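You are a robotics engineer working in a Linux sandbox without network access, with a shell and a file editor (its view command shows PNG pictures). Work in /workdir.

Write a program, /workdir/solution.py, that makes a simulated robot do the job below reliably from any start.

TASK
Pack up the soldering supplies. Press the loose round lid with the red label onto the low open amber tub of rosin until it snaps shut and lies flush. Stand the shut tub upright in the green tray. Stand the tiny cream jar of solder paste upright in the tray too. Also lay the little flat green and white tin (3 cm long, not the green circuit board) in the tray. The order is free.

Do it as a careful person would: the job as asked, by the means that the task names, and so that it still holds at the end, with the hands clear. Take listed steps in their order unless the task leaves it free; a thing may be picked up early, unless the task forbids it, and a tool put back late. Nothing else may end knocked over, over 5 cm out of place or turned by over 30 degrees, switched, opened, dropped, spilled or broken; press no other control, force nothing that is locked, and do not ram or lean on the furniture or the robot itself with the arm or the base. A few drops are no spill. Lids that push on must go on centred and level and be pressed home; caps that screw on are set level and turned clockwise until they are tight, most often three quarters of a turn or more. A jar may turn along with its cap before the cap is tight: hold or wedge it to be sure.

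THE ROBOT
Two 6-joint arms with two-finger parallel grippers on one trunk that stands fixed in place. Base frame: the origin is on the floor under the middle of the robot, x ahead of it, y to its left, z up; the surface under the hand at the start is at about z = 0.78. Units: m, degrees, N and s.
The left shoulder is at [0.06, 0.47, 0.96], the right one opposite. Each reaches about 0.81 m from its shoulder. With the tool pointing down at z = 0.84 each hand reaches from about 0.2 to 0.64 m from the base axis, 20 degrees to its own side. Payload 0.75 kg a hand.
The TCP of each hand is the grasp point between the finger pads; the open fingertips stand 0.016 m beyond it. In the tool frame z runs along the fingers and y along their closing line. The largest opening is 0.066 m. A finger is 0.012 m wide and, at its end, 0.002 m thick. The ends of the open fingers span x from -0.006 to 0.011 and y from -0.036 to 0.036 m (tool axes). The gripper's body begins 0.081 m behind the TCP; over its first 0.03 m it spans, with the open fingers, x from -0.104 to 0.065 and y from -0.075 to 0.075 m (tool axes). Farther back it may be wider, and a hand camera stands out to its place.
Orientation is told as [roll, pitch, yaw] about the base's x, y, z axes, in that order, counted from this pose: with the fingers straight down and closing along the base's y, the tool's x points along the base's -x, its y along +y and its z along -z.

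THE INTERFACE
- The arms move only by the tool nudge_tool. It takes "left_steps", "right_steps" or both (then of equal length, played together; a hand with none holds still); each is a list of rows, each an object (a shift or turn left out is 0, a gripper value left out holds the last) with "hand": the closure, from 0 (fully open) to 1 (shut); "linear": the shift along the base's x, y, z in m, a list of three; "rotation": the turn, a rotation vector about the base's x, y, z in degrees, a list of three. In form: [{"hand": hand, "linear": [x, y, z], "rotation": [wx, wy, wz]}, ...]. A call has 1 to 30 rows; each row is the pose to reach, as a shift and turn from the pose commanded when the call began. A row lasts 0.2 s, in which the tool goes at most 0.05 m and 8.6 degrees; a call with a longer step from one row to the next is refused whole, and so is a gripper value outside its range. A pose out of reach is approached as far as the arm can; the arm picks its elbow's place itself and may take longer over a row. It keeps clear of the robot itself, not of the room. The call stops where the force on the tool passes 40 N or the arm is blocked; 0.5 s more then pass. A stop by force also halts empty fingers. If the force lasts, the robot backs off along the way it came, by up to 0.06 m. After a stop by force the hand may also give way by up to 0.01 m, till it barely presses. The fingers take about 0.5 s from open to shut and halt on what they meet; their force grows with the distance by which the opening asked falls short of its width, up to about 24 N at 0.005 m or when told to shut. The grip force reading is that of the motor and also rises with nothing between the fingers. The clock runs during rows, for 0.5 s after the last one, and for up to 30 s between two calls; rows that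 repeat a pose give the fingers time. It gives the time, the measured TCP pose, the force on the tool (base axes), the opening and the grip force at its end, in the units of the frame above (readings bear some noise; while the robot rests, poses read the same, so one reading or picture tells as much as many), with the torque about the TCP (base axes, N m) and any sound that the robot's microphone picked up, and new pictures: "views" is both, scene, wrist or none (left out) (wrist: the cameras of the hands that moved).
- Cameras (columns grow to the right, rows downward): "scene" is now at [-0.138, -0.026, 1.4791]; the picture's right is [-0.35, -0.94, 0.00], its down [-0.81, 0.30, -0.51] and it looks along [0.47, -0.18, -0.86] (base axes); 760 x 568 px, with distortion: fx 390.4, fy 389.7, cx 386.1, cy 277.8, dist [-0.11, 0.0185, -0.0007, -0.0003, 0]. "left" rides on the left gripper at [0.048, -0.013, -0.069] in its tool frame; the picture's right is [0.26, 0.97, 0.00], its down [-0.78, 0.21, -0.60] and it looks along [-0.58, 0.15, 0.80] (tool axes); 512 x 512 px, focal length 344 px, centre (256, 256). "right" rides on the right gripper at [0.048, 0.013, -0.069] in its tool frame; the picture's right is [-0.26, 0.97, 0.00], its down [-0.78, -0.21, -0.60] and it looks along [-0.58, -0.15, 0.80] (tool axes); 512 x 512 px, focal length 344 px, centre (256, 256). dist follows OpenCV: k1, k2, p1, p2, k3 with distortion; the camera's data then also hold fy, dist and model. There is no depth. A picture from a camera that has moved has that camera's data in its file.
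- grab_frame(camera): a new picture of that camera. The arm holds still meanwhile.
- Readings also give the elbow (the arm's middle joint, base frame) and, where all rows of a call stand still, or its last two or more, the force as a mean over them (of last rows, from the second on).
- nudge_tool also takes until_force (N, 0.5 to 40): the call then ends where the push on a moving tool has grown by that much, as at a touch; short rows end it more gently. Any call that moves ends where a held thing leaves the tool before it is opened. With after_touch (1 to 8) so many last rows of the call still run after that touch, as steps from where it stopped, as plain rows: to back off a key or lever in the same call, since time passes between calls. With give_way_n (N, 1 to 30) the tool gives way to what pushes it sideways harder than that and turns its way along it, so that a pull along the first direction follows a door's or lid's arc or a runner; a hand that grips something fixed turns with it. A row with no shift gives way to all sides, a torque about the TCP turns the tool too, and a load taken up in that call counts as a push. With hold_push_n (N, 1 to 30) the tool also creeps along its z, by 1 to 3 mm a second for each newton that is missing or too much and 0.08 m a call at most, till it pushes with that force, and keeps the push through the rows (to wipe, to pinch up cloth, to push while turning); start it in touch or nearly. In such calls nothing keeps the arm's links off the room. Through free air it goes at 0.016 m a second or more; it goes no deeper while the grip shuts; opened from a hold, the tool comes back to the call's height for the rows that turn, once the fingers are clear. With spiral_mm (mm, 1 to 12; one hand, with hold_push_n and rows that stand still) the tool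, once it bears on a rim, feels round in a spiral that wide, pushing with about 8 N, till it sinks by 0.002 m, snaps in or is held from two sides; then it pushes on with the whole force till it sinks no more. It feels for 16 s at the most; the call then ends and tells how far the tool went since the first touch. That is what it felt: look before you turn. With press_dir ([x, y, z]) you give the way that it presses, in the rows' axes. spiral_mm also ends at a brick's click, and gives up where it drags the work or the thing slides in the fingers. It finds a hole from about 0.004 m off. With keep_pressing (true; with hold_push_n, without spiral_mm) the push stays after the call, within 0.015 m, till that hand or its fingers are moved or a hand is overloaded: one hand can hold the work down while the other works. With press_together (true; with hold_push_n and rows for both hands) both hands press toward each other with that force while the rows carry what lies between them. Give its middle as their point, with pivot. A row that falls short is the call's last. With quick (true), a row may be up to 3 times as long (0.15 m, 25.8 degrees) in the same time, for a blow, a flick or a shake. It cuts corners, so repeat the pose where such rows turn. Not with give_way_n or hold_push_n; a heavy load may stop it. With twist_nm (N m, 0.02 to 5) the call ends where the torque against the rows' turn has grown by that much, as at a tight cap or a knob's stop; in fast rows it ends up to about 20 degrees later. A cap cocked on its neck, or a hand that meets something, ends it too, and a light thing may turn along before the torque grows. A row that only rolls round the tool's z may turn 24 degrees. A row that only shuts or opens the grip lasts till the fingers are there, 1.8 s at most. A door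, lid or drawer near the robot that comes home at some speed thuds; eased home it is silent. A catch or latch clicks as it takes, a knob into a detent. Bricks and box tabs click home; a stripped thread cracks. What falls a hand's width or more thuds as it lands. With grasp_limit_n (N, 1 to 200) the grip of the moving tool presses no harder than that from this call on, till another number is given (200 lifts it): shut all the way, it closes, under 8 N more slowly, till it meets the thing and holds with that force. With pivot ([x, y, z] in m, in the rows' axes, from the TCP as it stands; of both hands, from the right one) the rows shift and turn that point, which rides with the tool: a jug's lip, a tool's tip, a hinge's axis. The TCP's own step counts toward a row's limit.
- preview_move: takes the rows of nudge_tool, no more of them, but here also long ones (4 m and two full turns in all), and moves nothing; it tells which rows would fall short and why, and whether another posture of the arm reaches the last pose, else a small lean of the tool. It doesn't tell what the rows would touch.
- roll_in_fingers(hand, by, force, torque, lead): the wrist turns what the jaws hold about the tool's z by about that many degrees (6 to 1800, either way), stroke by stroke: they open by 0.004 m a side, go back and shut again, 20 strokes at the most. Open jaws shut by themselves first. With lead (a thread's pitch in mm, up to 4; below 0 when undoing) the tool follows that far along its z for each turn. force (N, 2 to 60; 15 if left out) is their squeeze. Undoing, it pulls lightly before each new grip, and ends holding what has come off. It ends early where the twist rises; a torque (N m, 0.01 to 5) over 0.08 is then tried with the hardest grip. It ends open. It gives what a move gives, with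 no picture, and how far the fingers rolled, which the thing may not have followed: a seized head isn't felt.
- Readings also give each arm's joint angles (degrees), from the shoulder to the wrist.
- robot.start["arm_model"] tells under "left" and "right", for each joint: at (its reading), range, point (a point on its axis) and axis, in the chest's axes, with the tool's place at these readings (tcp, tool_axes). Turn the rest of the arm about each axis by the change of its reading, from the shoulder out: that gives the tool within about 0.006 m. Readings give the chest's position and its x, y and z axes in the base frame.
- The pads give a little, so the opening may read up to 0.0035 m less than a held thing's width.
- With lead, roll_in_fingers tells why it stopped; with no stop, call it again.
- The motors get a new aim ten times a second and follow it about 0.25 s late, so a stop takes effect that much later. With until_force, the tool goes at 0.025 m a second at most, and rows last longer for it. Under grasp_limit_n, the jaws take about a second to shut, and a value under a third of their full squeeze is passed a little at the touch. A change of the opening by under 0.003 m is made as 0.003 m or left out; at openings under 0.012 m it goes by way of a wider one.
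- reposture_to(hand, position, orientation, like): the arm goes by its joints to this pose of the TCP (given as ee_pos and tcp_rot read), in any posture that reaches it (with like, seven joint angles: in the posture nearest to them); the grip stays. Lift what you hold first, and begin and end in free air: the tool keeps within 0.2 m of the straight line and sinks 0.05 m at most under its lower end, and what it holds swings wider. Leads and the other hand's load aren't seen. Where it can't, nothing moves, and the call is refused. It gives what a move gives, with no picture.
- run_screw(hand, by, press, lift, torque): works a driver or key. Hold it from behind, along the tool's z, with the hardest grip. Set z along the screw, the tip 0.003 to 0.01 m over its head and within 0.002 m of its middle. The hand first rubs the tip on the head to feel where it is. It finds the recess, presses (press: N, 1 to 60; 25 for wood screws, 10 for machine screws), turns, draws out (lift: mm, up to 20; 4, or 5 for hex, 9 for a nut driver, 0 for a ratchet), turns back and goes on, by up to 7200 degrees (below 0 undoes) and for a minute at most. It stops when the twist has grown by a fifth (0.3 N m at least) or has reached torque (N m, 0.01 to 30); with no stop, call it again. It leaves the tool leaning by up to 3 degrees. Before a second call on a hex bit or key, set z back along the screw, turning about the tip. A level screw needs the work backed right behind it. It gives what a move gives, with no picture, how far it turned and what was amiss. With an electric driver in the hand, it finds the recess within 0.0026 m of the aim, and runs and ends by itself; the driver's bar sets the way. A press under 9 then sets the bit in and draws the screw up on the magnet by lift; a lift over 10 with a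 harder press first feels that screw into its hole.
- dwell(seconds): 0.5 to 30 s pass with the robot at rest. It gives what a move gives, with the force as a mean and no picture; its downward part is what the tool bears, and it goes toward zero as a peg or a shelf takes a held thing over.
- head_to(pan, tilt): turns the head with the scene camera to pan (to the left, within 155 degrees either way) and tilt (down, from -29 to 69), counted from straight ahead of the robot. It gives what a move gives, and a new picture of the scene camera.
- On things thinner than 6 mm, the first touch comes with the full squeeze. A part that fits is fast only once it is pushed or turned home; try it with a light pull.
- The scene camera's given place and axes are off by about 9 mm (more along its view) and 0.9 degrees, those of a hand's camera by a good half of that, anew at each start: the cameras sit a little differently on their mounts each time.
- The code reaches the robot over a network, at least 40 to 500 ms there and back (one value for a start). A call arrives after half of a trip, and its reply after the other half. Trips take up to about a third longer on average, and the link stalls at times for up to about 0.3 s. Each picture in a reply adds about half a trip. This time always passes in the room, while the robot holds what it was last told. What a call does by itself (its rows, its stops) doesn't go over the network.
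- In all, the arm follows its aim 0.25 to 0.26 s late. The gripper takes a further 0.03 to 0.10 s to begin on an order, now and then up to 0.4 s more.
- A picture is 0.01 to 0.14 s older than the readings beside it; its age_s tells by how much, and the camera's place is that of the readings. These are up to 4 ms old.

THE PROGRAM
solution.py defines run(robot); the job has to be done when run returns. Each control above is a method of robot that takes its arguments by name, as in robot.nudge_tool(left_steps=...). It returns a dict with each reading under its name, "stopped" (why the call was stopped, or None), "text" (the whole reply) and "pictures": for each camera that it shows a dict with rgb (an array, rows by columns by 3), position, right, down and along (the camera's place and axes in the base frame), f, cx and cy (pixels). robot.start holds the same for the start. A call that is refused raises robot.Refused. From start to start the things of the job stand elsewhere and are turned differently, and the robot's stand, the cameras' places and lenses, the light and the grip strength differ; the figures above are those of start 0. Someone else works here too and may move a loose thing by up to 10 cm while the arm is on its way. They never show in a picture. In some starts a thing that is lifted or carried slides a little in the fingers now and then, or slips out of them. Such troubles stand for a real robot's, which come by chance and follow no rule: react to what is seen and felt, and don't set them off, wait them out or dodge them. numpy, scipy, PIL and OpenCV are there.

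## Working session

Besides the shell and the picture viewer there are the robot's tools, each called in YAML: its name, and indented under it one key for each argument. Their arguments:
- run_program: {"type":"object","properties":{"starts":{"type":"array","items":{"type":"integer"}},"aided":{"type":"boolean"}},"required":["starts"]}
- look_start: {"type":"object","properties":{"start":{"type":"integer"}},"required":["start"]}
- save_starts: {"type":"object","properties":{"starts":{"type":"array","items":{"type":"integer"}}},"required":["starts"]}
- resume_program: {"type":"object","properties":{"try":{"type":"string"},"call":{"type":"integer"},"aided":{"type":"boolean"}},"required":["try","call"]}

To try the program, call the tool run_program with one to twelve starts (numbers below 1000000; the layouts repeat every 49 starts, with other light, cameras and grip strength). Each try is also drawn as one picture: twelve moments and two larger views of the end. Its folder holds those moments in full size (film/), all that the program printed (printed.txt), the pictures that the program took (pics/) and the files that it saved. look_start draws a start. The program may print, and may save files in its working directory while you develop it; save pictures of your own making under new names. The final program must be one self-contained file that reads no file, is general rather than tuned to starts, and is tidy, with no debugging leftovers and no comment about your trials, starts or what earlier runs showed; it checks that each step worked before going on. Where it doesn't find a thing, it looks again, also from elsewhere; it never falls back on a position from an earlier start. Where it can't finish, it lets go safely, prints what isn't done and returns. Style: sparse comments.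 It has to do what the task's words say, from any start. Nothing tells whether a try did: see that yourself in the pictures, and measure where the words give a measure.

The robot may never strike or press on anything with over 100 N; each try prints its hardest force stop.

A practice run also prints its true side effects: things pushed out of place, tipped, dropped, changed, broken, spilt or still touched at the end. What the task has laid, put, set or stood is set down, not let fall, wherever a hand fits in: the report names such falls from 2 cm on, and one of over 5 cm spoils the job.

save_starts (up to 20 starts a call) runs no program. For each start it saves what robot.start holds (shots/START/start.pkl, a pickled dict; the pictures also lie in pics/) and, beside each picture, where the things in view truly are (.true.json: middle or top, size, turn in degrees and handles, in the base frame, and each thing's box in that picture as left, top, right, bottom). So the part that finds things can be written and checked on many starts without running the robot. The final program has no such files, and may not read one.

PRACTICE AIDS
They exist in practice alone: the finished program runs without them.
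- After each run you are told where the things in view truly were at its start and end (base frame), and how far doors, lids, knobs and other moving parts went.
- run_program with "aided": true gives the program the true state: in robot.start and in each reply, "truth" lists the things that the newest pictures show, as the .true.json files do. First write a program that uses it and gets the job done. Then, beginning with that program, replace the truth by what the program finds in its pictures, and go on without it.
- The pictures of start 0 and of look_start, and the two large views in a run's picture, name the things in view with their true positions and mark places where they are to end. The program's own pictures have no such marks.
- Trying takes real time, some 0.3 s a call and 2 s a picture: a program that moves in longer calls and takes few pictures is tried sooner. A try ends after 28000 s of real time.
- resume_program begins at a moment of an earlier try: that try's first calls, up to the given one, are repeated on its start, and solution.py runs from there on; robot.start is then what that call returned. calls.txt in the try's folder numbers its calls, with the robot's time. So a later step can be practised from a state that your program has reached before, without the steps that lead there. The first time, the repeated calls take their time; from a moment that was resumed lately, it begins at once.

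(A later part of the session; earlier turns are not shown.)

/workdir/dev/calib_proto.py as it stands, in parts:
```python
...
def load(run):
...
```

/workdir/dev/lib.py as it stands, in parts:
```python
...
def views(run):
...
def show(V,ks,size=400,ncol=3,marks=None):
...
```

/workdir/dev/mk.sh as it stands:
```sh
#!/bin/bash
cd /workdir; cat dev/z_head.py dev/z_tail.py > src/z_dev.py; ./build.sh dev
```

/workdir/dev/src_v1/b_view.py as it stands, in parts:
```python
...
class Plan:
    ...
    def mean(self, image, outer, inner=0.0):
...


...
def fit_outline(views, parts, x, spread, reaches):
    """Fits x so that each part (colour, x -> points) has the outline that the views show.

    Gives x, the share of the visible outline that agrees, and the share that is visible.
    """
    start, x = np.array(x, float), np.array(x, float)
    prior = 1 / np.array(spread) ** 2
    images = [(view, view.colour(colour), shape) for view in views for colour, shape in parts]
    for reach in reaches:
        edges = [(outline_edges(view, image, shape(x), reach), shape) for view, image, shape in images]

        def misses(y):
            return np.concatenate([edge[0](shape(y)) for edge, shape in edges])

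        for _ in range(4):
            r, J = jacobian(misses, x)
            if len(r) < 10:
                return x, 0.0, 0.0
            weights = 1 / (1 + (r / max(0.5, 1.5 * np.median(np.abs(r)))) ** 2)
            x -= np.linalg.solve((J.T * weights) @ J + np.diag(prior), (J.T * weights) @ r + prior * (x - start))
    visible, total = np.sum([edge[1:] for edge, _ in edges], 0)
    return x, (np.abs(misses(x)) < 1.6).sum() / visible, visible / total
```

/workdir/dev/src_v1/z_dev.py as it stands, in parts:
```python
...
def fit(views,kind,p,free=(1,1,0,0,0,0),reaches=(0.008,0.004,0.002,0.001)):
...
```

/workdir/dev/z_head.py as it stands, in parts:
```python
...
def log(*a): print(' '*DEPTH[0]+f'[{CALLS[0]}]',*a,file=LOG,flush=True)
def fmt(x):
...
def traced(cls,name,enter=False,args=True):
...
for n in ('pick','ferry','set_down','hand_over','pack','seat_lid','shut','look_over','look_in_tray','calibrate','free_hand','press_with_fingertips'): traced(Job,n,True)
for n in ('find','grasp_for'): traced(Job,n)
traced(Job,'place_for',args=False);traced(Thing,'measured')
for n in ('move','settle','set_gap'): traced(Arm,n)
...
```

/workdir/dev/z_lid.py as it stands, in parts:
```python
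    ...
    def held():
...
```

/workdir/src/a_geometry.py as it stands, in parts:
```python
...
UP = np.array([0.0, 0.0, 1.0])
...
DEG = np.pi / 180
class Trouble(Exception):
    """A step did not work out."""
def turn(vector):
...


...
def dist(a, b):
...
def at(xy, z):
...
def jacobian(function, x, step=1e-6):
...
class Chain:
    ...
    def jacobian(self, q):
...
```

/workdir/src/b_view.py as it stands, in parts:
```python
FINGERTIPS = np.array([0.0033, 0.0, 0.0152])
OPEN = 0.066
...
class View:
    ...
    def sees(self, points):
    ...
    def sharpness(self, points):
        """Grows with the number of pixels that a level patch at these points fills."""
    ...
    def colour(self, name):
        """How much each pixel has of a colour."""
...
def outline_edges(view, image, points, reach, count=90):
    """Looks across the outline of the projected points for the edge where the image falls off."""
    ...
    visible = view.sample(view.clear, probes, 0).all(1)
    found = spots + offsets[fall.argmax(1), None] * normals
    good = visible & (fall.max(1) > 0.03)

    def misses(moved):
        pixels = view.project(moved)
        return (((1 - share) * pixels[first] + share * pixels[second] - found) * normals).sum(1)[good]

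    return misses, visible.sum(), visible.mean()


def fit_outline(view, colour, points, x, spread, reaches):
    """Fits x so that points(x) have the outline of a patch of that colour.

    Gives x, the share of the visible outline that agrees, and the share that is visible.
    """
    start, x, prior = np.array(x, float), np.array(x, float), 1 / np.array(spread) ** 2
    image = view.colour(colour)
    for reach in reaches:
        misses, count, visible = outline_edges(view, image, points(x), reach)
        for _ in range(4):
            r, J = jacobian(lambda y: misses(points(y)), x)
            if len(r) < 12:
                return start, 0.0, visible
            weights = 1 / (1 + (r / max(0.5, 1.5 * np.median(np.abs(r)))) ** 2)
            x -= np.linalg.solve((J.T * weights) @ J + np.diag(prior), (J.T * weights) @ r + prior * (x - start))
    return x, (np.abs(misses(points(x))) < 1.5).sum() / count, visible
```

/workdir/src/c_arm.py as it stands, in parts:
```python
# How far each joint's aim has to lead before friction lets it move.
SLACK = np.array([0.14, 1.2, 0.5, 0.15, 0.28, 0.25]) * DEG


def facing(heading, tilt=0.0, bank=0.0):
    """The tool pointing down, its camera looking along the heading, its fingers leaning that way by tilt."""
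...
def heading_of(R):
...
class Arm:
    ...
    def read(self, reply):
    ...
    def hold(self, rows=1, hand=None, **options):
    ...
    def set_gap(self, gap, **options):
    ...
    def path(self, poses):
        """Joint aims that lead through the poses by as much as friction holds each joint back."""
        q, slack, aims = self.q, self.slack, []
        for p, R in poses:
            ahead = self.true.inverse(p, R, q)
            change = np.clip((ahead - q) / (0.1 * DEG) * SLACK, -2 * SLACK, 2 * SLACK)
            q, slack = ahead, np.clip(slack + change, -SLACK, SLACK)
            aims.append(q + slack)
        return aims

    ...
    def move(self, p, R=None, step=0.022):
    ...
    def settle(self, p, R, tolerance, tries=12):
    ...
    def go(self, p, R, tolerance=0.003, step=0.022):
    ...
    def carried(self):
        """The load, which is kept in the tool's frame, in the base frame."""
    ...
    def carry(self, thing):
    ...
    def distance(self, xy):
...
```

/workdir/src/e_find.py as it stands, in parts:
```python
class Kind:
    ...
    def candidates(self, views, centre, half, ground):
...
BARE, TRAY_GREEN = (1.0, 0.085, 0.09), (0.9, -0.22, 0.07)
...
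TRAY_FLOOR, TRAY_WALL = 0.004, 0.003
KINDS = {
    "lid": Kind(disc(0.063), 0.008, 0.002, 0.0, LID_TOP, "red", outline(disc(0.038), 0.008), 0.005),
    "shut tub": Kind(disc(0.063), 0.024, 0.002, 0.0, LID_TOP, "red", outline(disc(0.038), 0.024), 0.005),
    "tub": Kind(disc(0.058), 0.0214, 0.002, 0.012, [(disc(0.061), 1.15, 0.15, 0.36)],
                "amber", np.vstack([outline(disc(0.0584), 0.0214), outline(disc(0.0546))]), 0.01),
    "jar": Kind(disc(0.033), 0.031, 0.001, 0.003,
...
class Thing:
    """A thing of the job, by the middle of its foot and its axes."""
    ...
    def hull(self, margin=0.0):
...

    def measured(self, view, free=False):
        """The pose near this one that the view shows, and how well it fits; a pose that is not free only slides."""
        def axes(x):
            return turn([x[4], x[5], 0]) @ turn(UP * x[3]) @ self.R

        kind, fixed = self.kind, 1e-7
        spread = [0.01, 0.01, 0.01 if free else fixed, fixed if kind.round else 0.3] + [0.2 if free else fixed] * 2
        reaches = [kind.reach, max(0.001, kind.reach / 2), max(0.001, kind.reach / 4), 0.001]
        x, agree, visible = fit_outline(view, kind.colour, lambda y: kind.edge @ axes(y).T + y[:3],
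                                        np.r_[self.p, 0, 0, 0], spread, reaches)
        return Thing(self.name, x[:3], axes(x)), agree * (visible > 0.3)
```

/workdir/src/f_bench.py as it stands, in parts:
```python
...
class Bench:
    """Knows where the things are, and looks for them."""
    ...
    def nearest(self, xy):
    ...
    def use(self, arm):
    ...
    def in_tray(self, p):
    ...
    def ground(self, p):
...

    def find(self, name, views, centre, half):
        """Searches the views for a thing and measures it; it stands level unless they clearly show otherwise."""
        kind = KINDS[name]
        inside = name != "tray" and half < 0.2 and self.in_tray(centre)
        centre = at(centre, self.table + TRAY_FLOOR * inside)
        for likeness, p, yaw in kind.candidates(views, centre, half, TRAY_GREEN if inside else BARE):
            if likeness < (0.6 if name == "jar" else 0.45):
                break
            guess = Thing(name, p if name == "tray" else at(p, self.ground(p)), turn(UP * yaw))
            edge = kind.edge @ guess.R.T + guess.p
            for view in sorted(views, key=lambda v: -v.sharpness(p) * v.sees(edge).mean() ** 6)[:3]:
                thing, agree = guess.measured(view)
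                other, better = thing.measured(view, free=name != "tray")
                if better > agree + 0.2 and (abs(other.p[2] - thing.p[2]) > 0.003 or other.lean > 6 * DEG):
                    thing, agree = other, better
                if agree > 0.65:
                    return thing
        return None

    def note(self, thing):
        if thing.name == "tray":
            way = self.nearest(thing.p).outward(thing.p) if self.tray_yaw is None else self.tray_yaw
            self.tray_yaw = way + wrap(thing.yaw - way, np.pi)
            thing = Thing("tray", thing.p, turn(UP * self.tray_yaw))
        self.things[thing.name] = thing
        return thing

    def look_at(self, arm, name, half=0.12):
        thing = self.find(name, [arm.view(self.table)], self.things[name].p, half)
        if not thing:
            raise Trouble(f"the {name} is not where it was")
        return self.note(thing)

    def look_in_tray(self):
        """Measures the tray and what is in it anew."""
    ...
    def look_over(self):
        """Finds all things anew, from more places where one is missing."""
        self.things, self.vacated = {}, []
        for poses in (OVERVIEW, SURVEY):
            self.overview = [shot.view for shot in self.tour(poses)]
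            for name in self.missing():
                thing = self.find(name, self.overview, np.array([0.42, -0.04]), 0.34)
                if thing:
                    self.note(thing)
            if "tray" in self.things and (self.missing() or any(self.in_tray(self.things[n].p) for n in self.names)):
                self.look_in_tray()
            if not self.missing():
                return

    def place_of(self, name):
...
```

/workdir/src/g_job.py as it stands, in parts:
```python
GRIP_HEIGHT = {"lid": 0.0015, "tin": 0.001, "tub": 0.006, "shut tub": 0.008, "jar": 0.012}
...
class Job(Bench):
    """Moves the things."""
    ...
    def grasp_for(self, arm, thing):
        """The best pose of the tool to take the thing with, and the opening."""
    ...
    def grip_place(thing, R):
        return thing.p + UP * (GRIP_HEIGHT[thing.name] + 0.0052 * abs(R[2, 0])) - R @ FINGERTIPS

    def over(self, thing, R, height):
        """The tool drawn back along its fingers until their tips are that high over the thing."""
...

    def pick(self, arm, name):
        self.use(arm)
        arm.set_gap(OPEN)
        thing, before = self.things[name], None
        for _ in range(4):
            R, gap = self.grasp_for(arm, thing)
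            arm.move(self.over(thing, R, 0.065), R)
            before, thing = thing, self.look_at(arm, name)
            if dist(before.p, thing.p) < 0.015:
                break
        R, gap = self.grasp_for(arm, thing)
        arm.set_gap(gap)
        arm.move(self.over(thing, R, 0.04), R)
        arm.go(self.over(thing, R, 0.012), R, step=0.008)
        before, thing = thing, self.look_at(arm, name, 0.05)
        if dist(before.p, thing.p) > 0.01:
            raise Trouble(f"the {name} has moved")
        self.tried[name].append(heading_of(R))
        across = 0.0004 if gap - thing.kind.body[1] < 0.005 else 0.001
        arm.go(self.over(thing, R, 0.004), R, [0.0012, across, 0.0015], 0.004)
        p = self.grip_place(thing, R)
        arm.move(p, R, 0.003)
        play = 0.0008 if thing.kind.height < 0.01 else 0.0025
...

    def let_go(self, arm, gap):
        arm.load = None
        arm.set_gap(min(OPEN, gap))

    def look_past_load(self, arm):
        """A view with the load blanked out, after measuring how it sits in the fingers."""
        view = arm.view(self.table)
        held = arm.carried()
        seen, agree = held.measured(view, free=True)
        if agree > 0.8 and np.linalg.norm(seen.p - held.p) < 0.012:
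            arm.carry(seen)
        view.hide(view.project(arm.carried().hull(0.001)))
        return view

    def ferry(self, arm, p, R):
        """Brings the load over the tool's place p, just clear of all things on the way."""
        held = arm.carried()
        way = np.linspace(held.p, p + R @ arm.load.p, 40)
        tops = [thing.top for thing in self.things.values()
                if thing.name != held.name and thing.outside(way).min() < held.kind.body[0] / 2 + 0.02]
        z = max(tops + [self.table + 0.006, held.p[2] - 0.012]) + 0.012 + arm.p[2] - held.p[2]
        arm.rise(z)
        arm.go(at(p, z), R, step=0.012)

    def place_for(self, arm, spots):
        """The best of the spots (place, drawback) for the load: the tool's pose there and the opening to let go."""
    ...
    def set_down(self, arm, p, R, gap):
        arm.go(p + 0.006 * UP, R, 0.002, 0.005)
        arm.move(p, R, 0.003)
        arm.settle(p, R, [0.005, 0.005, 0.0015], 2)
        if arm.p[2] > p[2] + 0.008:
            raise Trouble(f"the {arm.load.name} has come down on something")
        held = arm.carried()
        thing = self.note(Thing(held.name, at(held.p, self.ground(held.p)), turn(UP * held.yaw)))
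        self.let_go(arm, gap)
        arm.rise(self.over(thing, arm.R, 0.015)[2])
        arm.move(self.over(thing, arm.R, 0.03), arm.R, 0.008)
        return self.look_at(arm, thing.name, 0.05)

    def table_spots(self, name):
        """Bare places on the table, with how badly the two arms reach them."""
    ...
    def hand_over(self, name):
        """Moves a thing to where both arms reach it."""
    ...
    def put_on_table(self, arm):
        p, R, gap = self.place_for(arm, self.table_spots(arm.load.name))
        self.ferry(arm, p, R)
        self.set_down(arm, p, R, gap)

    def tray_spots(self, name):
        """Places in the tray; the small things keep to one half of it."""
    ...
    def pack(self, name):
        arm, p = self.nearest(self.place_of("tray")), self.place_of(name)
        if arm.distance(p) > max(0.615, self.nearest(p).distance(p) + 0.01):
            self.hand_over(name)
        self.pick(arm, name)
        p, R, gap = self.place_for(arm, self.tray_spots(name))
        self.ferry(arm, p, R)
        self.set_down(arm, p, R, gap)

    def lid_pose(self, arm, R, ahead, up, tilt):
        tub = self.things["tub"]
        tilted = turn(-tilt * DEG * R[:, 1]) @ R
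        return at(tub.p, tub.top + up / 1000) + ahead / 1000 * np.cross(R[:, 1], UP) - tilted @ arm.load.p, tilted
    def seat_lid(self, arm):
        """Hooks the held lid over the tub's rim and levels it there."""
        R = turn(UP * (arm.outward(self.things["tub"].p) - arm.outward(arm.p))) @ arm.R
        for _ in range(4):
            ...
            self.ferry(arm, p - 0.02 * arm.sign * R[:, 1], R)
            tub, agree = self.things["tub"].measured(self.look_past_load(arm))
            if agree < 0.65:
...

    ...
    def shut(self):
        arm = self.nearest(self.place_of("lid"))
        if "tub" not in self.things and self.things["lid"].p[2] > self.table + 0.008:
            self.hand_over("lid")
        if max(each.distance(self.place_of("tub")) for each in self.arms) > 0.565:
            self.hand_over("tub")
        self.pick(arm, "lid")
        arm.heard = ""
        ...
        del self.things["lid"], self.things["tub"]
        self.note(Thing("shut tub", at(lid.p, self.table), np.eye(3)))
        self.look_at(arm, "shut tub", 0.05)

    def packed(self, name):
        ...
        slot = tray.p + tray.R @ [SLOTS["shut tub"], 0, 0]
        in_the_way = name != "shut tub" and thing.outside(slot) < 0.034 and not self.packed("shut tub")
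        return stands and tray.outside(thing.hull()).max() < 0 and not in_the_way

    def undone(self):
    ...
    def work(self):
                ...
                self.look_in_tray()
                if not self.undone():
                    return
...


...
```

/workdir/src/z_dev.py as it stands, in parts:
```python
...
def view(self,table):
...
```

```bash
cd /workdir && cat > /tmp/t.py <<'E'
exec(open('dev/lib.py').read())
V=views('017_start21');W=views('017_start39')
show([V[25],W[41],W[45],W[48],W[49],W[44]],range(6),400,3)
M=[]
for f in glob.glob('runs/017*/moves.pkl'): M+=pickle.load(open(f,'rb'))[:110]
r1=np.array([np.hypot(*m[3][:2]) for m in M]);r0=np.array([np.hypot(*m[4][:2]) for m in M]);ez=np.array([m[5][2] for m in M])
eq=np.array([m[2]-m[6] for m in M])/DEG;dq=np.array([m[6]-m[1] for m in M])/DEG
k=np.abs(r1-r0)>0.03
for j in range(6):
    A=np.c_[r1-r0,np.sign(dq[:,j]),dq[:,j],np.ones(len(M))][k];c=np.linalg.lstsq(A,eq[k,j],rcond=None)[0];print(j,c,eq[k,j].std(),(eq[k,j]-A@c).std())
A=np.c_[r1-r0,(r1-r0)*r1][k];c=np.linalg.lstsq(A,ez[k],rcond=None)[0];print(c*1000,ez[k].std()*1000,(ez[k]-A@c).std()*1000)
for lo in np.arange(-0.35,0.35,0.05):
    b=(r1-r0>=lo)&(r1-r0<lo+0.05)
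    if b.sum(): print(round(lo,2),b.sum(),ez[b].mean()*1000,ez[b].std()*1000,eq[b].mean(0))
E
python3 /tmp/t.py
```

```text
0 [-0.89  0.04 -0.    0.04] 0.40741931399057923 0.3816862290770996
1 [ 4.95 -0.03  0.    0.25] 0.8990154421747514 0.5680207194346376
2 [ 4.17  0.24  0.01 -0.32] 0.7168388583000191 0.6814276311345492
3 [-0.09 -0.16  0.04 -0.11] 0.7122663520654277 0.6420319508477651
4 [-1.14 -0.24  0.01  0.4 ] 0.6937834410174321 0.6562584639615868
5 [-1.24  0.15  0.01  0.2 ] 0.6313803877696149 0.48857616094809864
[-24.   -59.13] 6.823867169578195 3.303204817719653
-0.3 3 15.204811537355386 2.5844563728112373 [ 0.63 -1.44 -1.61  0.08  1.73  0.33]
-0.25 2 10.090638456620947 1.4812994207916708 [ 0.43 -0.45 -1.54  0.25  1.87  0.49]
-0.2 8 8.629674008490213 5.199580844820818 [ 0.43 -0.61 -1.02 -0.39  1.21  0.45]
-0.15 21 6.084010972363668 1.940164425394302 [ 0.22 -0.71 -0.47 -0.09  0.6   0.11]
-0.1 54 1.27202952418751 4.189372177958935 [ 0.04 -0.07 -0.03  0.04  0.37  0.31]
-0.05 63 -1.7921143994404707 5.070538479600878 [-0.02  0.19  0.12  0.08  0.05 -0.01]
-0.0 169 -0.2804503454687471 2.1645785921346223 [-0.01  0.14 -0.18  0.03  0.19 -0.07]
0.05 25 -4.960358424667288 1.951027570781285 [-0.06  0.73 -0.03 -0.37  0.01  0.49]
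0.1 28 -5.024594849874378 1.6636951119505254 [ 0.08  0.63 -0.06 -0.34  0.2   0.  ]
0.15 2 -11.043499903765907 0.963321504374004 [-0.31  1.43 -0.32  0.63  0.73 -0.45]
0.2 3 -12.77716787196285 0.3494962947549326 [-0.27  2.03 -1.01  0.22  0.88 -0.19]
0.25 4 -16.96449769706651 2.713473537335005 [-0.25  2.12 -0.6   0.01  0.52 -0.  ]
0.3 2 -16.893939565067516 0.05390744676397885 [-0.24  2.16 -0.96  0.18  1.02 -0.11]
```

View /tmp/a.png

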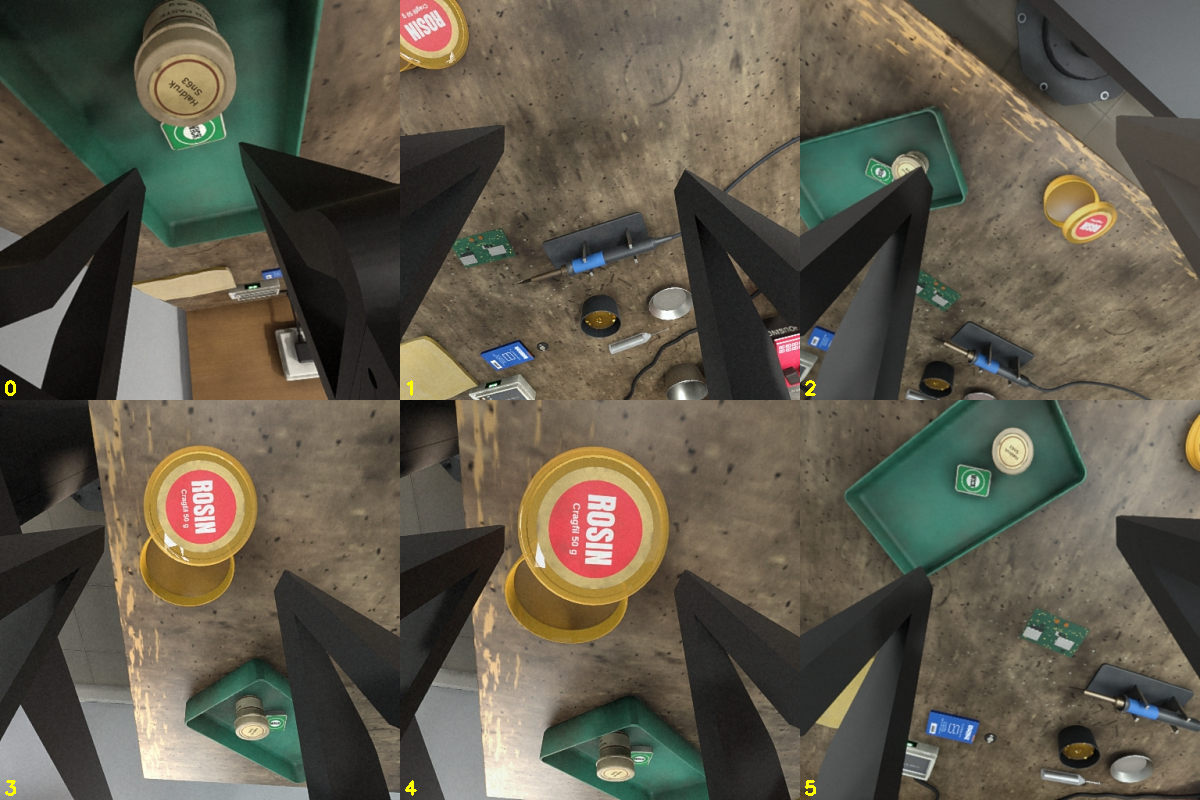

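```bash
cd /workdir && python3 - <<'E'
def sub(path,a,b):
    s=open(path).read(); assert s.count(a)==1,(path,a,s.count(a)); open(path,'w').write(s.replace(a,b))
p='src/b_view.py'
s=open(p).read()
s=s[:s.index('def fit_outline')]+'''def fit_outline(views, colour, points, x, spread, reaches):
    """Fits x so that points(x) have the outline of a patch of that colour; gives x and the share that agrees."""
    def misses(y):
        return np.concatenate([each(points(y)) for each, _ in edges])

    start, x, prior = np.array(x, float), np.array(x, float), 1 / np.array(spread) ** 2
    images = [view.colour(colour) for view in views]
    for reach in reaches:
        edges = [outline_edges(view, image, points(x), reach) for view, image in zip(views, images)]
        for _ in range(4):
            r, J = jacobian(misses, x)
            if len(r) < 12:
                return start, 0.0
            weights = 1 / (1 + (r / max(0.5, 1.5 * np.median(np.abs(r)))) ** 2)
            x -= np.linalg.solve((J.T * weights) @ J + np.diag(prior), (J.T * weights) @ r + prior * (x - start))
    return x, (np.abs(misses(x)) < 1.5).sum() / max(36, sum(visible for _, visible in edges))
'''
s=s.replace("return misses, visible.sum(), visible.mean()","return misses, visible.sum()")
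open(p,'w').write(s)
p='src/e_find.py'
sub(p,'def measured(self, view, free=False):','def measured(self, views, free=False):')
sub(p,'that the view shows','that the views show')
sub(p,'''        x, agree, visible = fit_outline(view, kind.colour, lambda y: kind.edge @ axes(y).T + y[:3],
                                        np.r_[self.p, 0, 0, 0], spread, reaches)
        return Thing(self.name, x[:3], axes(x)), agree * (visible > 0.3)
''','''        x, agree = fit_outline(views, kind.colour, lambda y: kind.edge @ axes(y).T + y[:3],
                               np.r_[self.p, 0, 0, 0], spread, reaches)
        return Thing(self.name, x[:3], axes(x)), agree
''')
E
cat > /tmp/t.py <<'E'
exec(open('dev/lib.py').read())
for run,k0 in [('017_start6',14),('017_start10',14),('017_start21',14),('017_start39',14),('016_start0',14),('016_start35',14),('014',14),('017_start39',40)]:
    V=views(run)[k0:k0+6];table=V[0].table;out=[]
    for name in ('jar','tin','lid','tub'):
        kind=KINDS[name]
        like,p,yaw=next(kind.candidates(V,np.array([0.42,-0.04,table]),0.34,BARE))
        g=Thing(name,p,turn(UP*yaw));edge=kind.edge@g.R.T+g.p
        best=[v for v in sorted(V,key=lambda v:-v.sharpness(p)*v.sees(edge).mean()**6)[:3] if v.sees(edge).mean()>0.5]
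        t,a=g.measured(best[:1]);f,b=t.measured(best[:1],True);j,c=f.measured(best,True);j,c=j.measured(best,True);s,d=j.measured(best[:1]);_,e=t.measured(best)
        print(run,name,len(best),f'like {like:.2f} level {a:.2f} joint-level {e:.2f} | free {b:.2f} z {(f.p[2]-table)*1000:.1f} l {f.lean/DEG:.0f} | joint {c:.2f} z {(j.p[2]-table)*1000:.1f} l {j.lean/DEG:.0f} slid {d:.2f}')
E
python3 /tmp/t.py
```

```text
017_start6 jar 3 like 0.81 level 1.00 joint-level 1.00 | free 1.00 z 0.0 l 1 | joint 1.00 z 0.4 l 5 slid 1.00
017_start6 tin 3 like 0.70 level 0.96 joint-level 0.97 | free 1.00 z -10.9 l 4 | joint 0.99 z -0.7 l 6 slid 0.99
017_start6 lid 3 like 0.82 level 1.00 joint-level 1.00 | free 1.00 z -1.5 l 1 | joint 1.00 z -0.3 l 2 slid 1.00
017_start6 tub 2 like 0.71 level 1.00 joint-level 0.98 | free 0.97 z -1.9 l 2 | joint 0.97 z -1.2 l 3 slid 0.96
017_start10 jar 3 like 0.82 level 1.00 joint-level 0.99 | free 1.00 z 0.1 l 2 | joint 1.00 z 0.0 l 5 slid 1.00
017_start10 tin 3 like 0.72 level 0.96 joint-level 0.97 | free 0.97 z -10.1 l 2 | joint 0.96 z 0.2 l 4 slid 0.97
017_start10 lid 3 like 0.82 level 1.00 joint-level 1.00 | free 1.00 z -1.6 l 1 | joint 1.00 z -0.4 l 2 slid 1.00
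017_start10 tub 2 like 0.71 level 1.00 joint-level 1.00 | free 1.00 z -4.6 l 1 | joint 1.00 z -2.8 l 3 slid 1.00
017_start21 jar 2 like 0.83 level 1.00 joint-level 1.00 | free 1.00 z -8.8 l 2 | joint 0.73 z -6.6 l 3 slid 1.00
017_start21 tin 3 like 0.63 level 1.00 joint-level 0.95 | free 1.00 z -6.8 l 4 | joint 0.94 z -0.4 l 6 slid 1.00
017_start21 lid 2 like 0.80 level 1.00 joint-level 1.00 | free 1.00 z -4.5 l 1 | joint 1.00 z 0.5 l 4 slid 1.00
017_start21 tub 1 like 0.77 level 1.00 joint-level 1.00 | free 1.00 z -2.2 l 3 | joint 0.99 z -2.2 l 3 slid 0.99
017_start39 jar 2 like 0.77 level 1.00 joint-level 1.00 | free 1.00 z -8.3 l 2 | joint 0.76 z -8.2 l 2 slid 1.00
017_start39 tin 3 like 0.62 level 0.82 joint-level 0.94 | free 0.89 z -10.0 l 4 | joint 0.96 z 0.1 l 7 slid 0.89
017_start39 lid 3 like 0.80 level 1.00 joint-level 0.87 | free 1.00 z -0.4 l 1 | joint 1.00 z -1.8 l 2 slid 1.00
017_start39 tub 3 like 0.63 level 0.98 joint-level 0.96 | free 0.97 z -2.6 l 2 | joint 0.96 z -0.0 l 4 slid 0.96
016_start0 jar 2 like 0.67 level 1.00 joint-level 1.00 | free 1.00 z -4.1 l 1 | joint 1.00 z -0.7 l 5 slid 1.00
016_start0 tin 3 like 0.70 level 0.87 joint-level 0.87 | free 0.93 z -6.9 l 6 | joint 0.86 z -0.4 l 4 slid 0.88
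016_start0 lid 1 like 0.82 level 1.00 joint-level 1.00 | free 1.00 z -2.6 l 1 | joint 1.00 z -2.7 l 1 slid 1.00
016_start0 tub 3 like 0.75 level 0.98 joint-level 0.99 | free 0.99 z -0.1 l 7 | joint 0.99 z 0.4 l 2 slid 0.99
016_start35 jar 2 like 0.82 level 1.00 joint-level 1.00 | free 1.00 z -4.9 l 2 | joint 0.75 z -7.3 l 1 slid 1.00
016_start35 tin 3 like 0.71 level 0.84 joint-level 0.95 | free 0.93 z -7.7 l 4 | joint 0.97 z -0.1 l 6 slid 0.91
016_start35 lid 2 like 0.83 level 1.00 joint-level 1.00 | free 1.00 z -1.7 l 1 | joint 1.00 z 0.1 l 2 slid 1.00
016_start35 tub 2 like 0.77 level 0.99 joint-level 0.98 | free 0.98 z -1.8 l 3 | joint 0.99 z -1.2 l 3 slid 1.00
014 jar 3 like 0.83 level 1.00 joint-level 1.00 | free 1.00 z -5.2 l 2 | joint 0.62 z -7.0 l 3 slid 1.00
014 tin 3 like 0.66 level 0.93 joint-level 0.95 | free 0.97 z -10.8 l 5 | joint 0.97 z 0.0 l 6 slid 0.94
014 lid 3 like 0.81 level 1.00 joint-level 1.00 | free 1.00 z -3.2 l 1 | joint 1.00 z -0.5 l 2 slid 1.00
014 tub 2 like 0.70 level 0.99 joint-level 0.94 | free 1.00 z -2.7 l 4 | joint 0.99 z 1.3 l 6 slid 1.00
017_start39 jar 2 like 0.64 level 1.00 joint-level 0.61 | free 1.00 z 2.5 l 2 | joint 1.00 z 3.3 l 4 slid 1.00
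017_start39 tin 3 like 0.58 level 0.86 joint-level 0.54 | free 0.82 z -8.2 l 7 | joint 0.76 z 4.3 l 17 slid 0.80
017_start39 lid 3 like 0.65 level 0.62 joint-level 0.33 | free 1.00 z 10.3 l 19 | joint 1.00 z 11.8 l 27 slid 1.00
017_start39 tub 2 like 0.53 level 0.72 joint-level 0.67 | free 0.72 z -5.3 l 5 | joint 0.69 z -1.9 l 3 slid 0.74
```

```bash
cd /workdir && python3 - <<'E'
def sub(path,a,b):
    s=open(path).read(); assert s.count(a)==1,(path,a,s.count(a)); open(path,'w').write(s.replace(a,b))
p='src/f_bench.py'
s=open(p).read()
i,j=s.index('    def find('),s.index('    def note(')
s=s[:i]+'''    def upright(self, name, p, yaw=0.0):
        return Thing(name, at(p, self.table if name == "tray" else self.ground(p)), turn(UP * yaw))

    def measure(self, guess, views):
        """Measures a thing near a guess; it stands level unless the views clearly show otherwise."""
        edge = guess.kind.edge @ guess.R.T + guess.p
        views = [view for view in views if view.sees(edge).mean() > 0.3]
        views = sorted(views, key=lambda view: -view.sharpness(guess.p) * view.sees(edge).mean() ** 6)[:3]
        for view in views:
            thing, agree = self.upright(guess.name, guess.p, guess.yaw).measured([view])
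            jointly = thing.measured(views)[1]
            if jointly < 0.8 and guess.name != "tray":
                starts = [guess, thing, thing.measured([view], free=True)[0]]
                fits = [start.measured(views, free=True)[0].measured(views, free=True) for start in starts]
                other, better = max(fits, key=lambda fit: min(fit[1], 0.9))
                if better > jointly + 0.2 and (abs(other.p[2] - thing.p[2]) > 0.003 or other.lean > 10 * DEG):
                    thing, agree = other.measured([view])
            if agree > 0.65:
                return thing
        return None

    def find(self, name, views, centre, half):
        """Searches a square of the table for a thing."""
        inside = name != "tray" and half < 0.2 and self.in_tray(centre)
        centre = at(centre, self.table + TRAY_FLOOR * inside)
        for likeness, p, yaw in KINDS[name].candidates(views, centre, half, TRAY_GREEN if inside else BARE):
            if likeness < (0.6 if name == "jar" else 0.45):
                break
            thing = self.measure(self.upright(name, p, yaw), views)
            if thing:
                return thing
        return None

'''+s[j:]
open(p,'w').write(s)
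sub(p,'''    def look_at(self, arm, name, half=0.12):
        thing = self.find(name, [arm.view(self.table)], self.things[name].p, half)
''','''    def look_at(self, arm, name):
        views, known = [arm.view(self.table)], self.things[name]
        thing = self.measure(known, views) or self.find(name, views, known.p, 0.12)
''')
p='src/g_job.py'
s=open(p).read().replace(', name, 0.05)',', name)').replace('''"shut tub", 0.05)''','''"shut tub")''');open(p,'w').write(s)
sub(p,'held.measured(view, free=True)','held.measured([view], free=True)')
sub(p,'.measured(self.look_past_load(arm))','.measured([self.look_past_load(arm)])')
sub(p,'''        return thing.p + UP * (GRIP_HEIGHT[thing.name] + 0.0052 * abs(R[2, 0])) - R @ FINGERTIPS
''','''        height = GRIP_HEIGHT[thing.name] + 0.0052 * abs(R[2, 0]) - 0.006 * np.sin(thing.lean)
        return thing.p + UP * height - R @ FINGERTIPS
''')
s=open(p).read()
i,j=s.index('    def pick('),s.index('    def let_go(')
s=s[:i]+'''    def approach(self, arm, name):
        """Comes down over a thing, following it if it is elsewhere by now; gives the grasp."""
        thing = self.things[name]
        for _ in range(4):
            R, gap = self.grasp_for(arm, thing)
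            arm.move(self.over(thing, R, 0.065), R)
            before, thing = thing, self.look_at(arm, name)
            if dist(before.p, thing.p) < 0.015:
                break
        R, gap = self.grasp_for(arm, thing)
        self.tried[name].append(heading_of(R))
        arm.set_gap(gap)
        arm.move(self.over(thing, R, 0.04), R)
        arm.go(self.over(thing, R, 0.012), R, step=0.008)
        if dist(thing.p, self.look_at(arm, name).p) > 0.01:
            raise Trouble(f"the {name} has moved")
        return R, gap

    def pick(self, arm, name):
        self.use(arm)
        arm.set_gap(OPEN)
        R, gap = self.approach(arm, name)
        thing = self.things[name]
        across = 0.0004 if gap - thing.kind.body[1] < 0.005 else 0.001
        arm.go(self.over(thing, R, 0.004), R, [0.0012, across, 0.0015], 0.004)
        p, play = self.grip_place(thing, R), 0.0008 if thing.kind.height < 0.01 else 0.0025
        arm.move(p, R, 0.003)
        arm.settle(p, R, [0.0015, 0.002, play], 5)
        if arm.p[2] > p[2] + play + 0.002:
            raise Trouble(f"a finger has come down on the {name}")
        arm.hold(2, hand=1.0)
        if not -0.006 < arm.gap - thing.kind.body[1] < 0.01:
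            self.let_go(arm, gap)
            raise Trouble(f"the fingers have missed the {name}")
        self.tried[name].pop()
        self.vacated.append((thing.p, thing.kind.body[1] / 2 + 0.02))
        arm.carry(Thing(name, thing.p - arm.R[:, 1] * (arm.R[:, 1] @ (thing.p - arm.p)), thing.R))

'''+s[j:]
open(p,'w').write(s)
sub(p,'''        z = max(tops + [self.table + 0.006, held.p[2] - 0.012]) + 0.012 + arm.p[2] - held.p[2]
''','''        lowest = held.hull()[:, 2].min()
        z = arm.p[2] + max(0.0, max(tops + [self.table + 0.006]) + 0.012 - lowest)
''')
sub(p,'''        thing = self.note(Thing(held.name, at(held.p, self.ground(held.p)), turn(UP * held.yaw)))
''','''        thing = self.note(self.upright(held.name, held.p, held.yaw))
''')
sub(p,'''        return self.look_at(arm, thing.name, 0.05)
''','')
sub(p,'''        p, R, gap = self.place_for(arm, self.table_spots(arm.load.name))
        self.ferry(arm, p, R)
        self.set_down(arm, p, R, gap)
''','''        name = arm.load.name
        p, R, gap = self.place_for(arm, self.table_spots(name))
        self.ferry(arm, p, R)
        self.set_down(arm, p, R, gap)
        self.look_at(arm, name)
''')
sub(p,'''self.tray_spots(name))
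        self.ferry(arm, p, R)
        self.set_down(arm, p, R, gap)
''','''self.tray_spots(name))
        self.ferry(arm, p, R)
        self.set_down(arm, p, R, gap)
        self.look_in_tray()
        if not self.packed(name):
            raise Trouble(f"the {name} does not sit in the tray")
''')
sub(p,'''        arm = self.nearest(self.place_of("lid"))
        if "tub" not in self.things and self.things["lid"].p[2] > self.table + 0.008:
            self.hand_over("lid")
        if max(each.distance(self.place_of("tub")) for each in self.arms) > 0.565:
            self.hand_over("tub")
''','''        if self.place_of("lid")[2] > self.table + 0.006:
            self.hand_over("lid")
            self.look_over()
        if max(arm.distance(self.place_of("tub")) for arm in self.arms) > 0.565:
            self.hand_over("tub")
        arm = self.nearest(self.place_of("lid"))
''')
sub(p,'''self.note(Thing("shut tub", at(lid.p, self.table), np.eye(3)))''','''self.note(self.upright("shut tub", lid.p))''')
sub(p,'''                self.look_in_tray()
                if not self.undone():''','''                if not self.undone():''')
p='src/c_arm.py'
sub(p,'''0.25]) * DEG
''','''0.25]) * DEG
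# How far the joints give under the arm's weight for each metre of reach.
SAG = np.array([0, 6.0, 0, 0, 0, 0]) * DEG
''')
sub(p,'''            aims.append(q + slack)
''','''            aims.append(q + slack - SAG * (self.distance(p) - self.distance(self.p)))
''')
sub('dev/z_head.py',"for n in ('find','grasp_for')","for n in ('find','measure','grasp_for')")
sub('dev/z_head.py',";traced(Thing,'measured')","")
E
cat >> dev/z_head.py <<'E'
_lpl=Job.look_past_load
def lpl(self,arm):
    v=_lpl(self,arm);log('load',fmt(arm.load.p),f'lean {np.degrees(np.arccos(-arm.load.R[2,2])):.1f}',fmt(arm.carried()));return v
Job.look_past_load=lpl
E
dev/mk.sh; grep -n "measured(" src/[a-y]*.py | cut -c1-140
cat > /tmp/t.py <<'E'
exec(open('dev/lib.py').read())
V=views('017_start39');b=Bench.__new__(Bench);b.table=V[0].table;b.things={};b.tray_yaw=0
t=time.time();l=b.find('lid',V[40:46],np.array([0.42,-0.04]),0.34);print(l.p*1000,l.lean/DEG,time.time()-t)
for k in (48,49):
    l=b.measure(l,[V[k]]);print(l.p*1000,l.lean/DEG,l.R[:,2])
E
python3 /tmp/t.py
```

```text
src/e_find.py:83:    def measured(self, views, free=False):
src/f_bench.py:71:            thing, agree = self.upright(guess.name, guess.p, guess.yaw).measured([view])
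src/f_bench.py:72:            jointly = thing.measured(views)[1]
src/f_bench.py:74:                starts = [guess, thing, thing.measured([view], free=True)[0]]
src/f_bench.py:75:                fits = [start.measured(views, free=True)[0].measured(views, free=True) for start in starts]
src/f_bench.py:78:                    thing, agree = other.measured([view])
src/g_job.py:114:        seen, agree = held.measured([view], free=True)
src/g_job.py:220:            tub, agree = self.things["tub"].measured([self.look_past_load(arm)])
[ 299.04   33.24  791.87] 26.77695420443375 1.269838809967041
[ 299.59   33.83  794.01] 25.95737233894608 [ 0.08  0.43  0.9 ]
[ 299.31   33.71  794.12] 25.97775728186338 [ 0.08  0.43  0.9 ]
```

run_program:
  starts: [39,1,36,31]

```text
start 39: the program ran to its end; ended at 461 s after 189 calls; force stops 0; side effects: none; picture: runs/018_start39/film.png
truly, at the start (base frame, m): rosin tub middle [0.429, 0.038, 0.791], turned 120.0 degrees; solder wick tin middle [0.488, -0.037, 0.783], turned 81.0 degrees; finished tray top [0.399, -0.194, 0.784], turned -130.0 degrees; solder paste jar middle [0.3, -0.04, 0.795], turned -90.0 degrees; lid middle [0.3, -0.04, 0.807], turned -90.0 degrees; tray for finished repairs middle [0.399, -0.194, 0.793], turned -130.0 degrees; lid middle [0.33, 0.1, 0.784], turned -90.0 degrees; speaker board middle [0.525, -0.05, 0.781], turned -90.0 degrees; soldering iron middle [0.565, 0.076, 0.811], turned 0.0 degrees; iron rest middle [0.565, 0.085, 0.8], turned -90.0 degrees; yellow cloth middle [0.711, -0.284, 0.783], its own corners [[0.63, -0.212, 0.787], [0.64, -0.359, 0.783], [0.787, -0.354, 0.784], [0.774, -0.211, 0.783]], 100% lying open; spare battery middle [0.722, -0.125, 0.782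], turned 94.0 degrees
truly, at the end (base frame, m): rosin tub middle [0.437, -0.225, 0.795], turned 44.0 degrees; solder wick tin middle [0.395, -0.19, 0.787], turned 97.0 degrees; finished tray top [0.399, -0.194, 0.784], turned -130.0 degrees; solder paste jar middle [0.362, -0.16, 0.799], turned -104.0 degrees; lid middle [0.437, -0.225, 0.804], turned -159.0 degrees; tray for finished repairs middle [0.399, -0.194, 0.793], turned -130.0 degrees; lid middle [0.362, -0.16, 0.811], turned -104.0 degrees; iron cord middle [0.552, 0.348, 0.786]; station heat knob middle [0.649, 0.364, 0.807], turned to -120.0 degrees (shut -120.0, open 120.0); SIM adapter middle [0.632, 0.373, 0.781], turned 4.0 degrees; plastic card middle [0.666, 0.406, 0.78], turned -178.0 degrees; sticker film middle [0.678, 0.453, 0.781], turned -166.0 degrees; soldering station middle [0.688, 0.344, 0.805], turned -148.0 degrees; SIM adapter middle [0.696, 0.496, 0.78], turned -147.0 degrees; soldering iron middle [0.565, 0.076, 0.811], turned 0.0 degrees
truly, parts that move: station heat knob turns from -120 (shut) to 120 (open) degrees: -120 at the start, -120 to -120 on the way, -120 at the end

start 1: the program ran to its end; ended at 479 s after 208 calls; force stops 0; side effects: none; picture: runs/018_start1/film.png
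truly, at the start (base frame, m): rosin tub middle [0.368, -0.032, 0.791], turned -34.0 degrees; solder wick tin middle [0.472, 0.033, 0.783], turned 24.0 degrees; finished tray top [0.475, -0.219, 0.784], turned -169.0 degrees; solder paste jar middle [0.3, -0.04, 0.795], turned -90.0 degrees; lid middle [0.33, 0.1, 0.784], turned -90.0 degrees; lid middle [0.3, -0.04, 0.807], turned -90.0 degrees; soldering iron middle [0.565, 0.076, 0.811], turned 0.0 degrees; speaker board middle [0.525, -0.05, 0.781], turned -90.0 degrees; iron rest middle [0.565, 0.085, 0.8], turned -90.0 degrees; tray for finished repairs middle [0.475, -0.219, 0.793], turned -169.0 degrees; brass wool middle [0.675, 0.05, 0.794]; brass wool pot middle [0.675, 0.05, 0.795], turned -90.0 degrees; iron cord middle [0.552, 0.348, 0.786]; screw dish middle [0.695, 0.15, 0.787], turned -90.0 degrees; new speaker middle [0.725, -0.065, 0.782], turned -90.0 degrees; solder dispenser middle [0.76, 0.085, 0.786], turned -82.0 degrees
truly, at the end (base frame, m): rosin tub middle [0.468, -0.177, 0.795], turned -35.0 degrees; solder wick tin middle [0.477, -0.238, 0.787], turned 85.0 degrees; finished tray top [0.475, -0.219, 0.784], turned -169.0 degrees; solder paste jar middle [0.49, -0.28, 0.799], turned -62.0 degrees; lid middle [0.49, -0.28, 0.811], turned -62.0 degrees; tray for finished repairs middle [0.475, -0.219, 0.793], turned -169.0 degrees; iron cord middle [0.552, 0.348, 0.786]; lid middle [0.468, -0.177, 0.804], turned -115.0 degrees; station heat knob middle [0.649, 0.364, 0.807], turned to -120.0 degrees (shut -120.0, open 120.0); plastic card middle [0.666, 0.406, 0.78], turned -178.0 degrees; sticker film middle [0.678, 0.453, 0.781], turned -166.0 degrees; soldering station middle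 [0.688, 0.344, 0.805], turned -148.0 degrees; yellow cloth middle [0.711, -0.284, 0.783], its own corners [[0.63, -0.212, 0.787], [0.64, -0.359, 0.783], [0.787, -0.354, 0.784], [0.774, -0.211, 0.783]], 100% lying open; soldering iron middle [0.565, 0.076, 0.811], turned 0.0 degrees
truly, parts that move: station heat knob turns from -120 (shut) to 120 (open) degrees: -120 at the start, -120 to -120 on the way, -120 at the end; station power switch turns from -10 (shut) to 10 (open) degrees: -10 at the start, -10 to -10 on the way, -10 at the end; top drawer slides from 0 (shut) to 273 (open) mm: 0 at the start, 0 to 0 on the way, 0 at the end

start 36: the program ran to its end; ended at 1928 s after 973 calls; force stops 3, the hardest at 51 N; side effects: none; picture: runs/018_start36/film.png
truly, at the start (base frame, m): rosin tub middle [0.478, 0.098, 0.791], turned 62.0 degrees; solder wick tin middle [0.368, -0.018, 0.783], turned -88.0 degrees; finished tray top [0.407, -0.196, 0.784], turned 126.0 degrees; solder paste jar middle [0.3, -0.04, 0.795], turned -90.0 degrees; lid middle [0.33, 0.1, 0.784], turned -90.0 degrees; lid middle [0.3, -0.04, 0.807], turned -90.0 degrees; tray for finished repairs middle [0.407, -0.196, 0.793], turned 126.0 degrees; soldering iron middle [0.565, 0.076, 0.811], turned 0.0 degrees; speaker board middle [0.525, -0.05, 0.781], turned -90.0 degrees; iron rest middle [0.565, 0.085, 0.8], turned -90.0 degrees; brass wool middle [0.675, 0.05, 0.794]; brass wool pot middle [0.675, 0.05, 0.795], turned -90.0 degrees; iron cord middle [0.552, 0.348, 0.786]; screw dish middle [0.695, 0.15, 0.787], turned -90.0 degrees; yellow cloth middle [0.711, -0.284, 0.783], its own corners [[0.63, -0.212, 0.787], [0.64, -0.359, 0.783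], [0.787, -0.354, 0.784], [0.774, -0.211, 0.783]], 100% lying open; spare battery middle [0.722, -0.125, 0.782], turned 94.0 degrees
truly, at the end (base frame, m): rosin tub middle [0.31, -0.048, 0.791], turned 41.0 degrees; solder wick tin middle [0.394, -0.21, 0.787], turned -147.0 degrees; finished tray top [0.41, -0.201, 0.784], turned 126.0 degrees; solder paste jar middle [0.36, -0.236, 0.799], turned -105.0 degrees; lid middle [0.36, -0.236, 0.811], turned -105.0 degrees; iron cord middle [0.552, 0.348, 0.786]; tray for finished repairs middle [0.41, -0.201, 0.793], turned 126.0 degrees; station heat knob middle [0.649, 0.364, 0.807], turned to -120.0 degrees (shut -120.0, open 120.0); SIM adapter middle [0.632, 0.373, 0.781], turned 4.0 degrees; lid middle [0.297, -0.083, 0.797], turned -91.0 degrees; plastic card middle [0.666, 0.406, 0.78], turned -178.0 degrees; sticker film middle [0.678, 0.453, 0.781], turned -166.0 degrees; soldering station middle [0.688, 0.344, 0.805], turned -148.0 degrees; SIM adapter middle [0.696, 0.496, 0.78], turned -147.0 degrees; soldering iron middle [0.565, 0.076, 0.811], turned 0.0 degrees
truly, parts that move: station heat knob turns from -120 (shut) to 120 (open) degrees: -120 at the start, -120 to -120 on the way, -120 at the end; station power switch turns from -10 (shut) to 10 (open) degrees: -10 at the start, -10 to -10 on the way, -10 at the end
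Trying again: the lid does not go onto the tub.
Trying again: the lid does not go onto the tub.
Trying again: the lid does not go onto the tub.
Trying again: the lid does not go onto the tub.
Trying again: a pose is out of reach.
Trying again: the tub is not where it was.
Trying again: the tub is not where it was.
Trying again: the tub is not where it was.
Trying again: the tub is not where it was.
Trying again: the tub is not where it was.
Trying again: the tub is not where it was.
Trying again: the tub is not where it was.
Trying again: the tub is not where it was.
Trying again: the tub is not where it was.
Trying again: the tub is not where it was.
Trying again: a finger has come down on the tub.
Not done: the tub is not shut.
Not done: the shut tub is not in the tray.

start 31: the program ran to its end; ended at 545 s after 235 calls; force stops 0; side effects: none; picture: runs/018_start31/film.png
truly, at the start (base frame, m): rosin tub middle [0.437, 0.074, 0.791], turned 165.0 degrees; solder wick tin middle [0.298, 0.083, 0.783], turned -89.0 degrees; finished tray top [0.337, -0.134, 0.784], turned -148.0 degrees; solder paste jar middle [0.25, 0.01, 0.795], turned -90.0 degrees; soldering iron middle [0.515, 0.126, 0.811], turned 0.0 degrees; lid middle [0.28, 0.15, 0.784], turned -90.0 degrees; iron rest middle [0.515, 0.135, 0.8], turned -90.0 degrees; tray for finished repairs middle [0.337, -0.134, 0.793], turned -148.0 degrees; iron cord middle [0.502, 0.398, 0.786]; lid middle [0.25, 0.01, 0.807], turned -90.0 degrees; speaker board middle [0.475, 0.0, 0.781], turned -90.0 degrees; brass wool middle [0.625, 0.1, 0.794]; screw dish middle [0.645, 0.2, 0.787], turned -90.0 degrees; brass wool pot middle [0.625, 0.1, 0.795], turned -90.0 degrees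; station heat knob middle [0.599, 0.414, 0.807], turned to -120.0 degrees (shut -120.0, open 120.0); SIM adapter middle [0.582, 0.423, 0.781], turned 4.0 degrees
truly, at the end (base frame, m): rosin tub middle [0.313, -0.096, 0.795], turned 149.0 degrees; solder wick tin middle [0.347, -0.149, 0.787], turned -156.0 degrees; finished tray top [0.337, -0.134, 0.784], turned -148.0 degrees; solder paste jar middle [0.373, -0.185, 0.799], turned -60.0 degrees; iron cord middle [0.502, 0.398, 0.786]; lid middle [0.373, -0.185, 0.811], turned -60.0 degrees; station heat knob middle [0.599, 0.414, 0.807], turned to -120.0 degrees (shut -120.0, open 120.0); SIM adapter middle [0.582, 0.423, 0.781], turned 4.0 degrees; tray for finished repairs middle [0.337, -0.134, 0.793], turned -148.0 degrees; plastic card middle [0.616, 0.456, 0.78], turned -178.0 degrees; lid middle [0.313, -0.096, 0.804], turned -103.0 degrees; soldering station middle [0.638, 0.394, 0.805], turned -148.0 degrees; soldering iron middle [0.515, 0.126, 0.811], turned 0.0 degrees; sticker film middle [0.628, 0.504, 0.781], turned -166.0 degrees; iron rest middle [0.515, 0.135, 0.8], turned -90.0 degrees; connector strip middle [0.67, 0.511, 0.781], turned -165.0 degrees
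truly, parts that move: station heat knob turns from -120 (shut) to 120 (open) degrees: -120 at the start, -120 to -120 on the way, -120 at the end
Trying again: the tin is not where it was.
```

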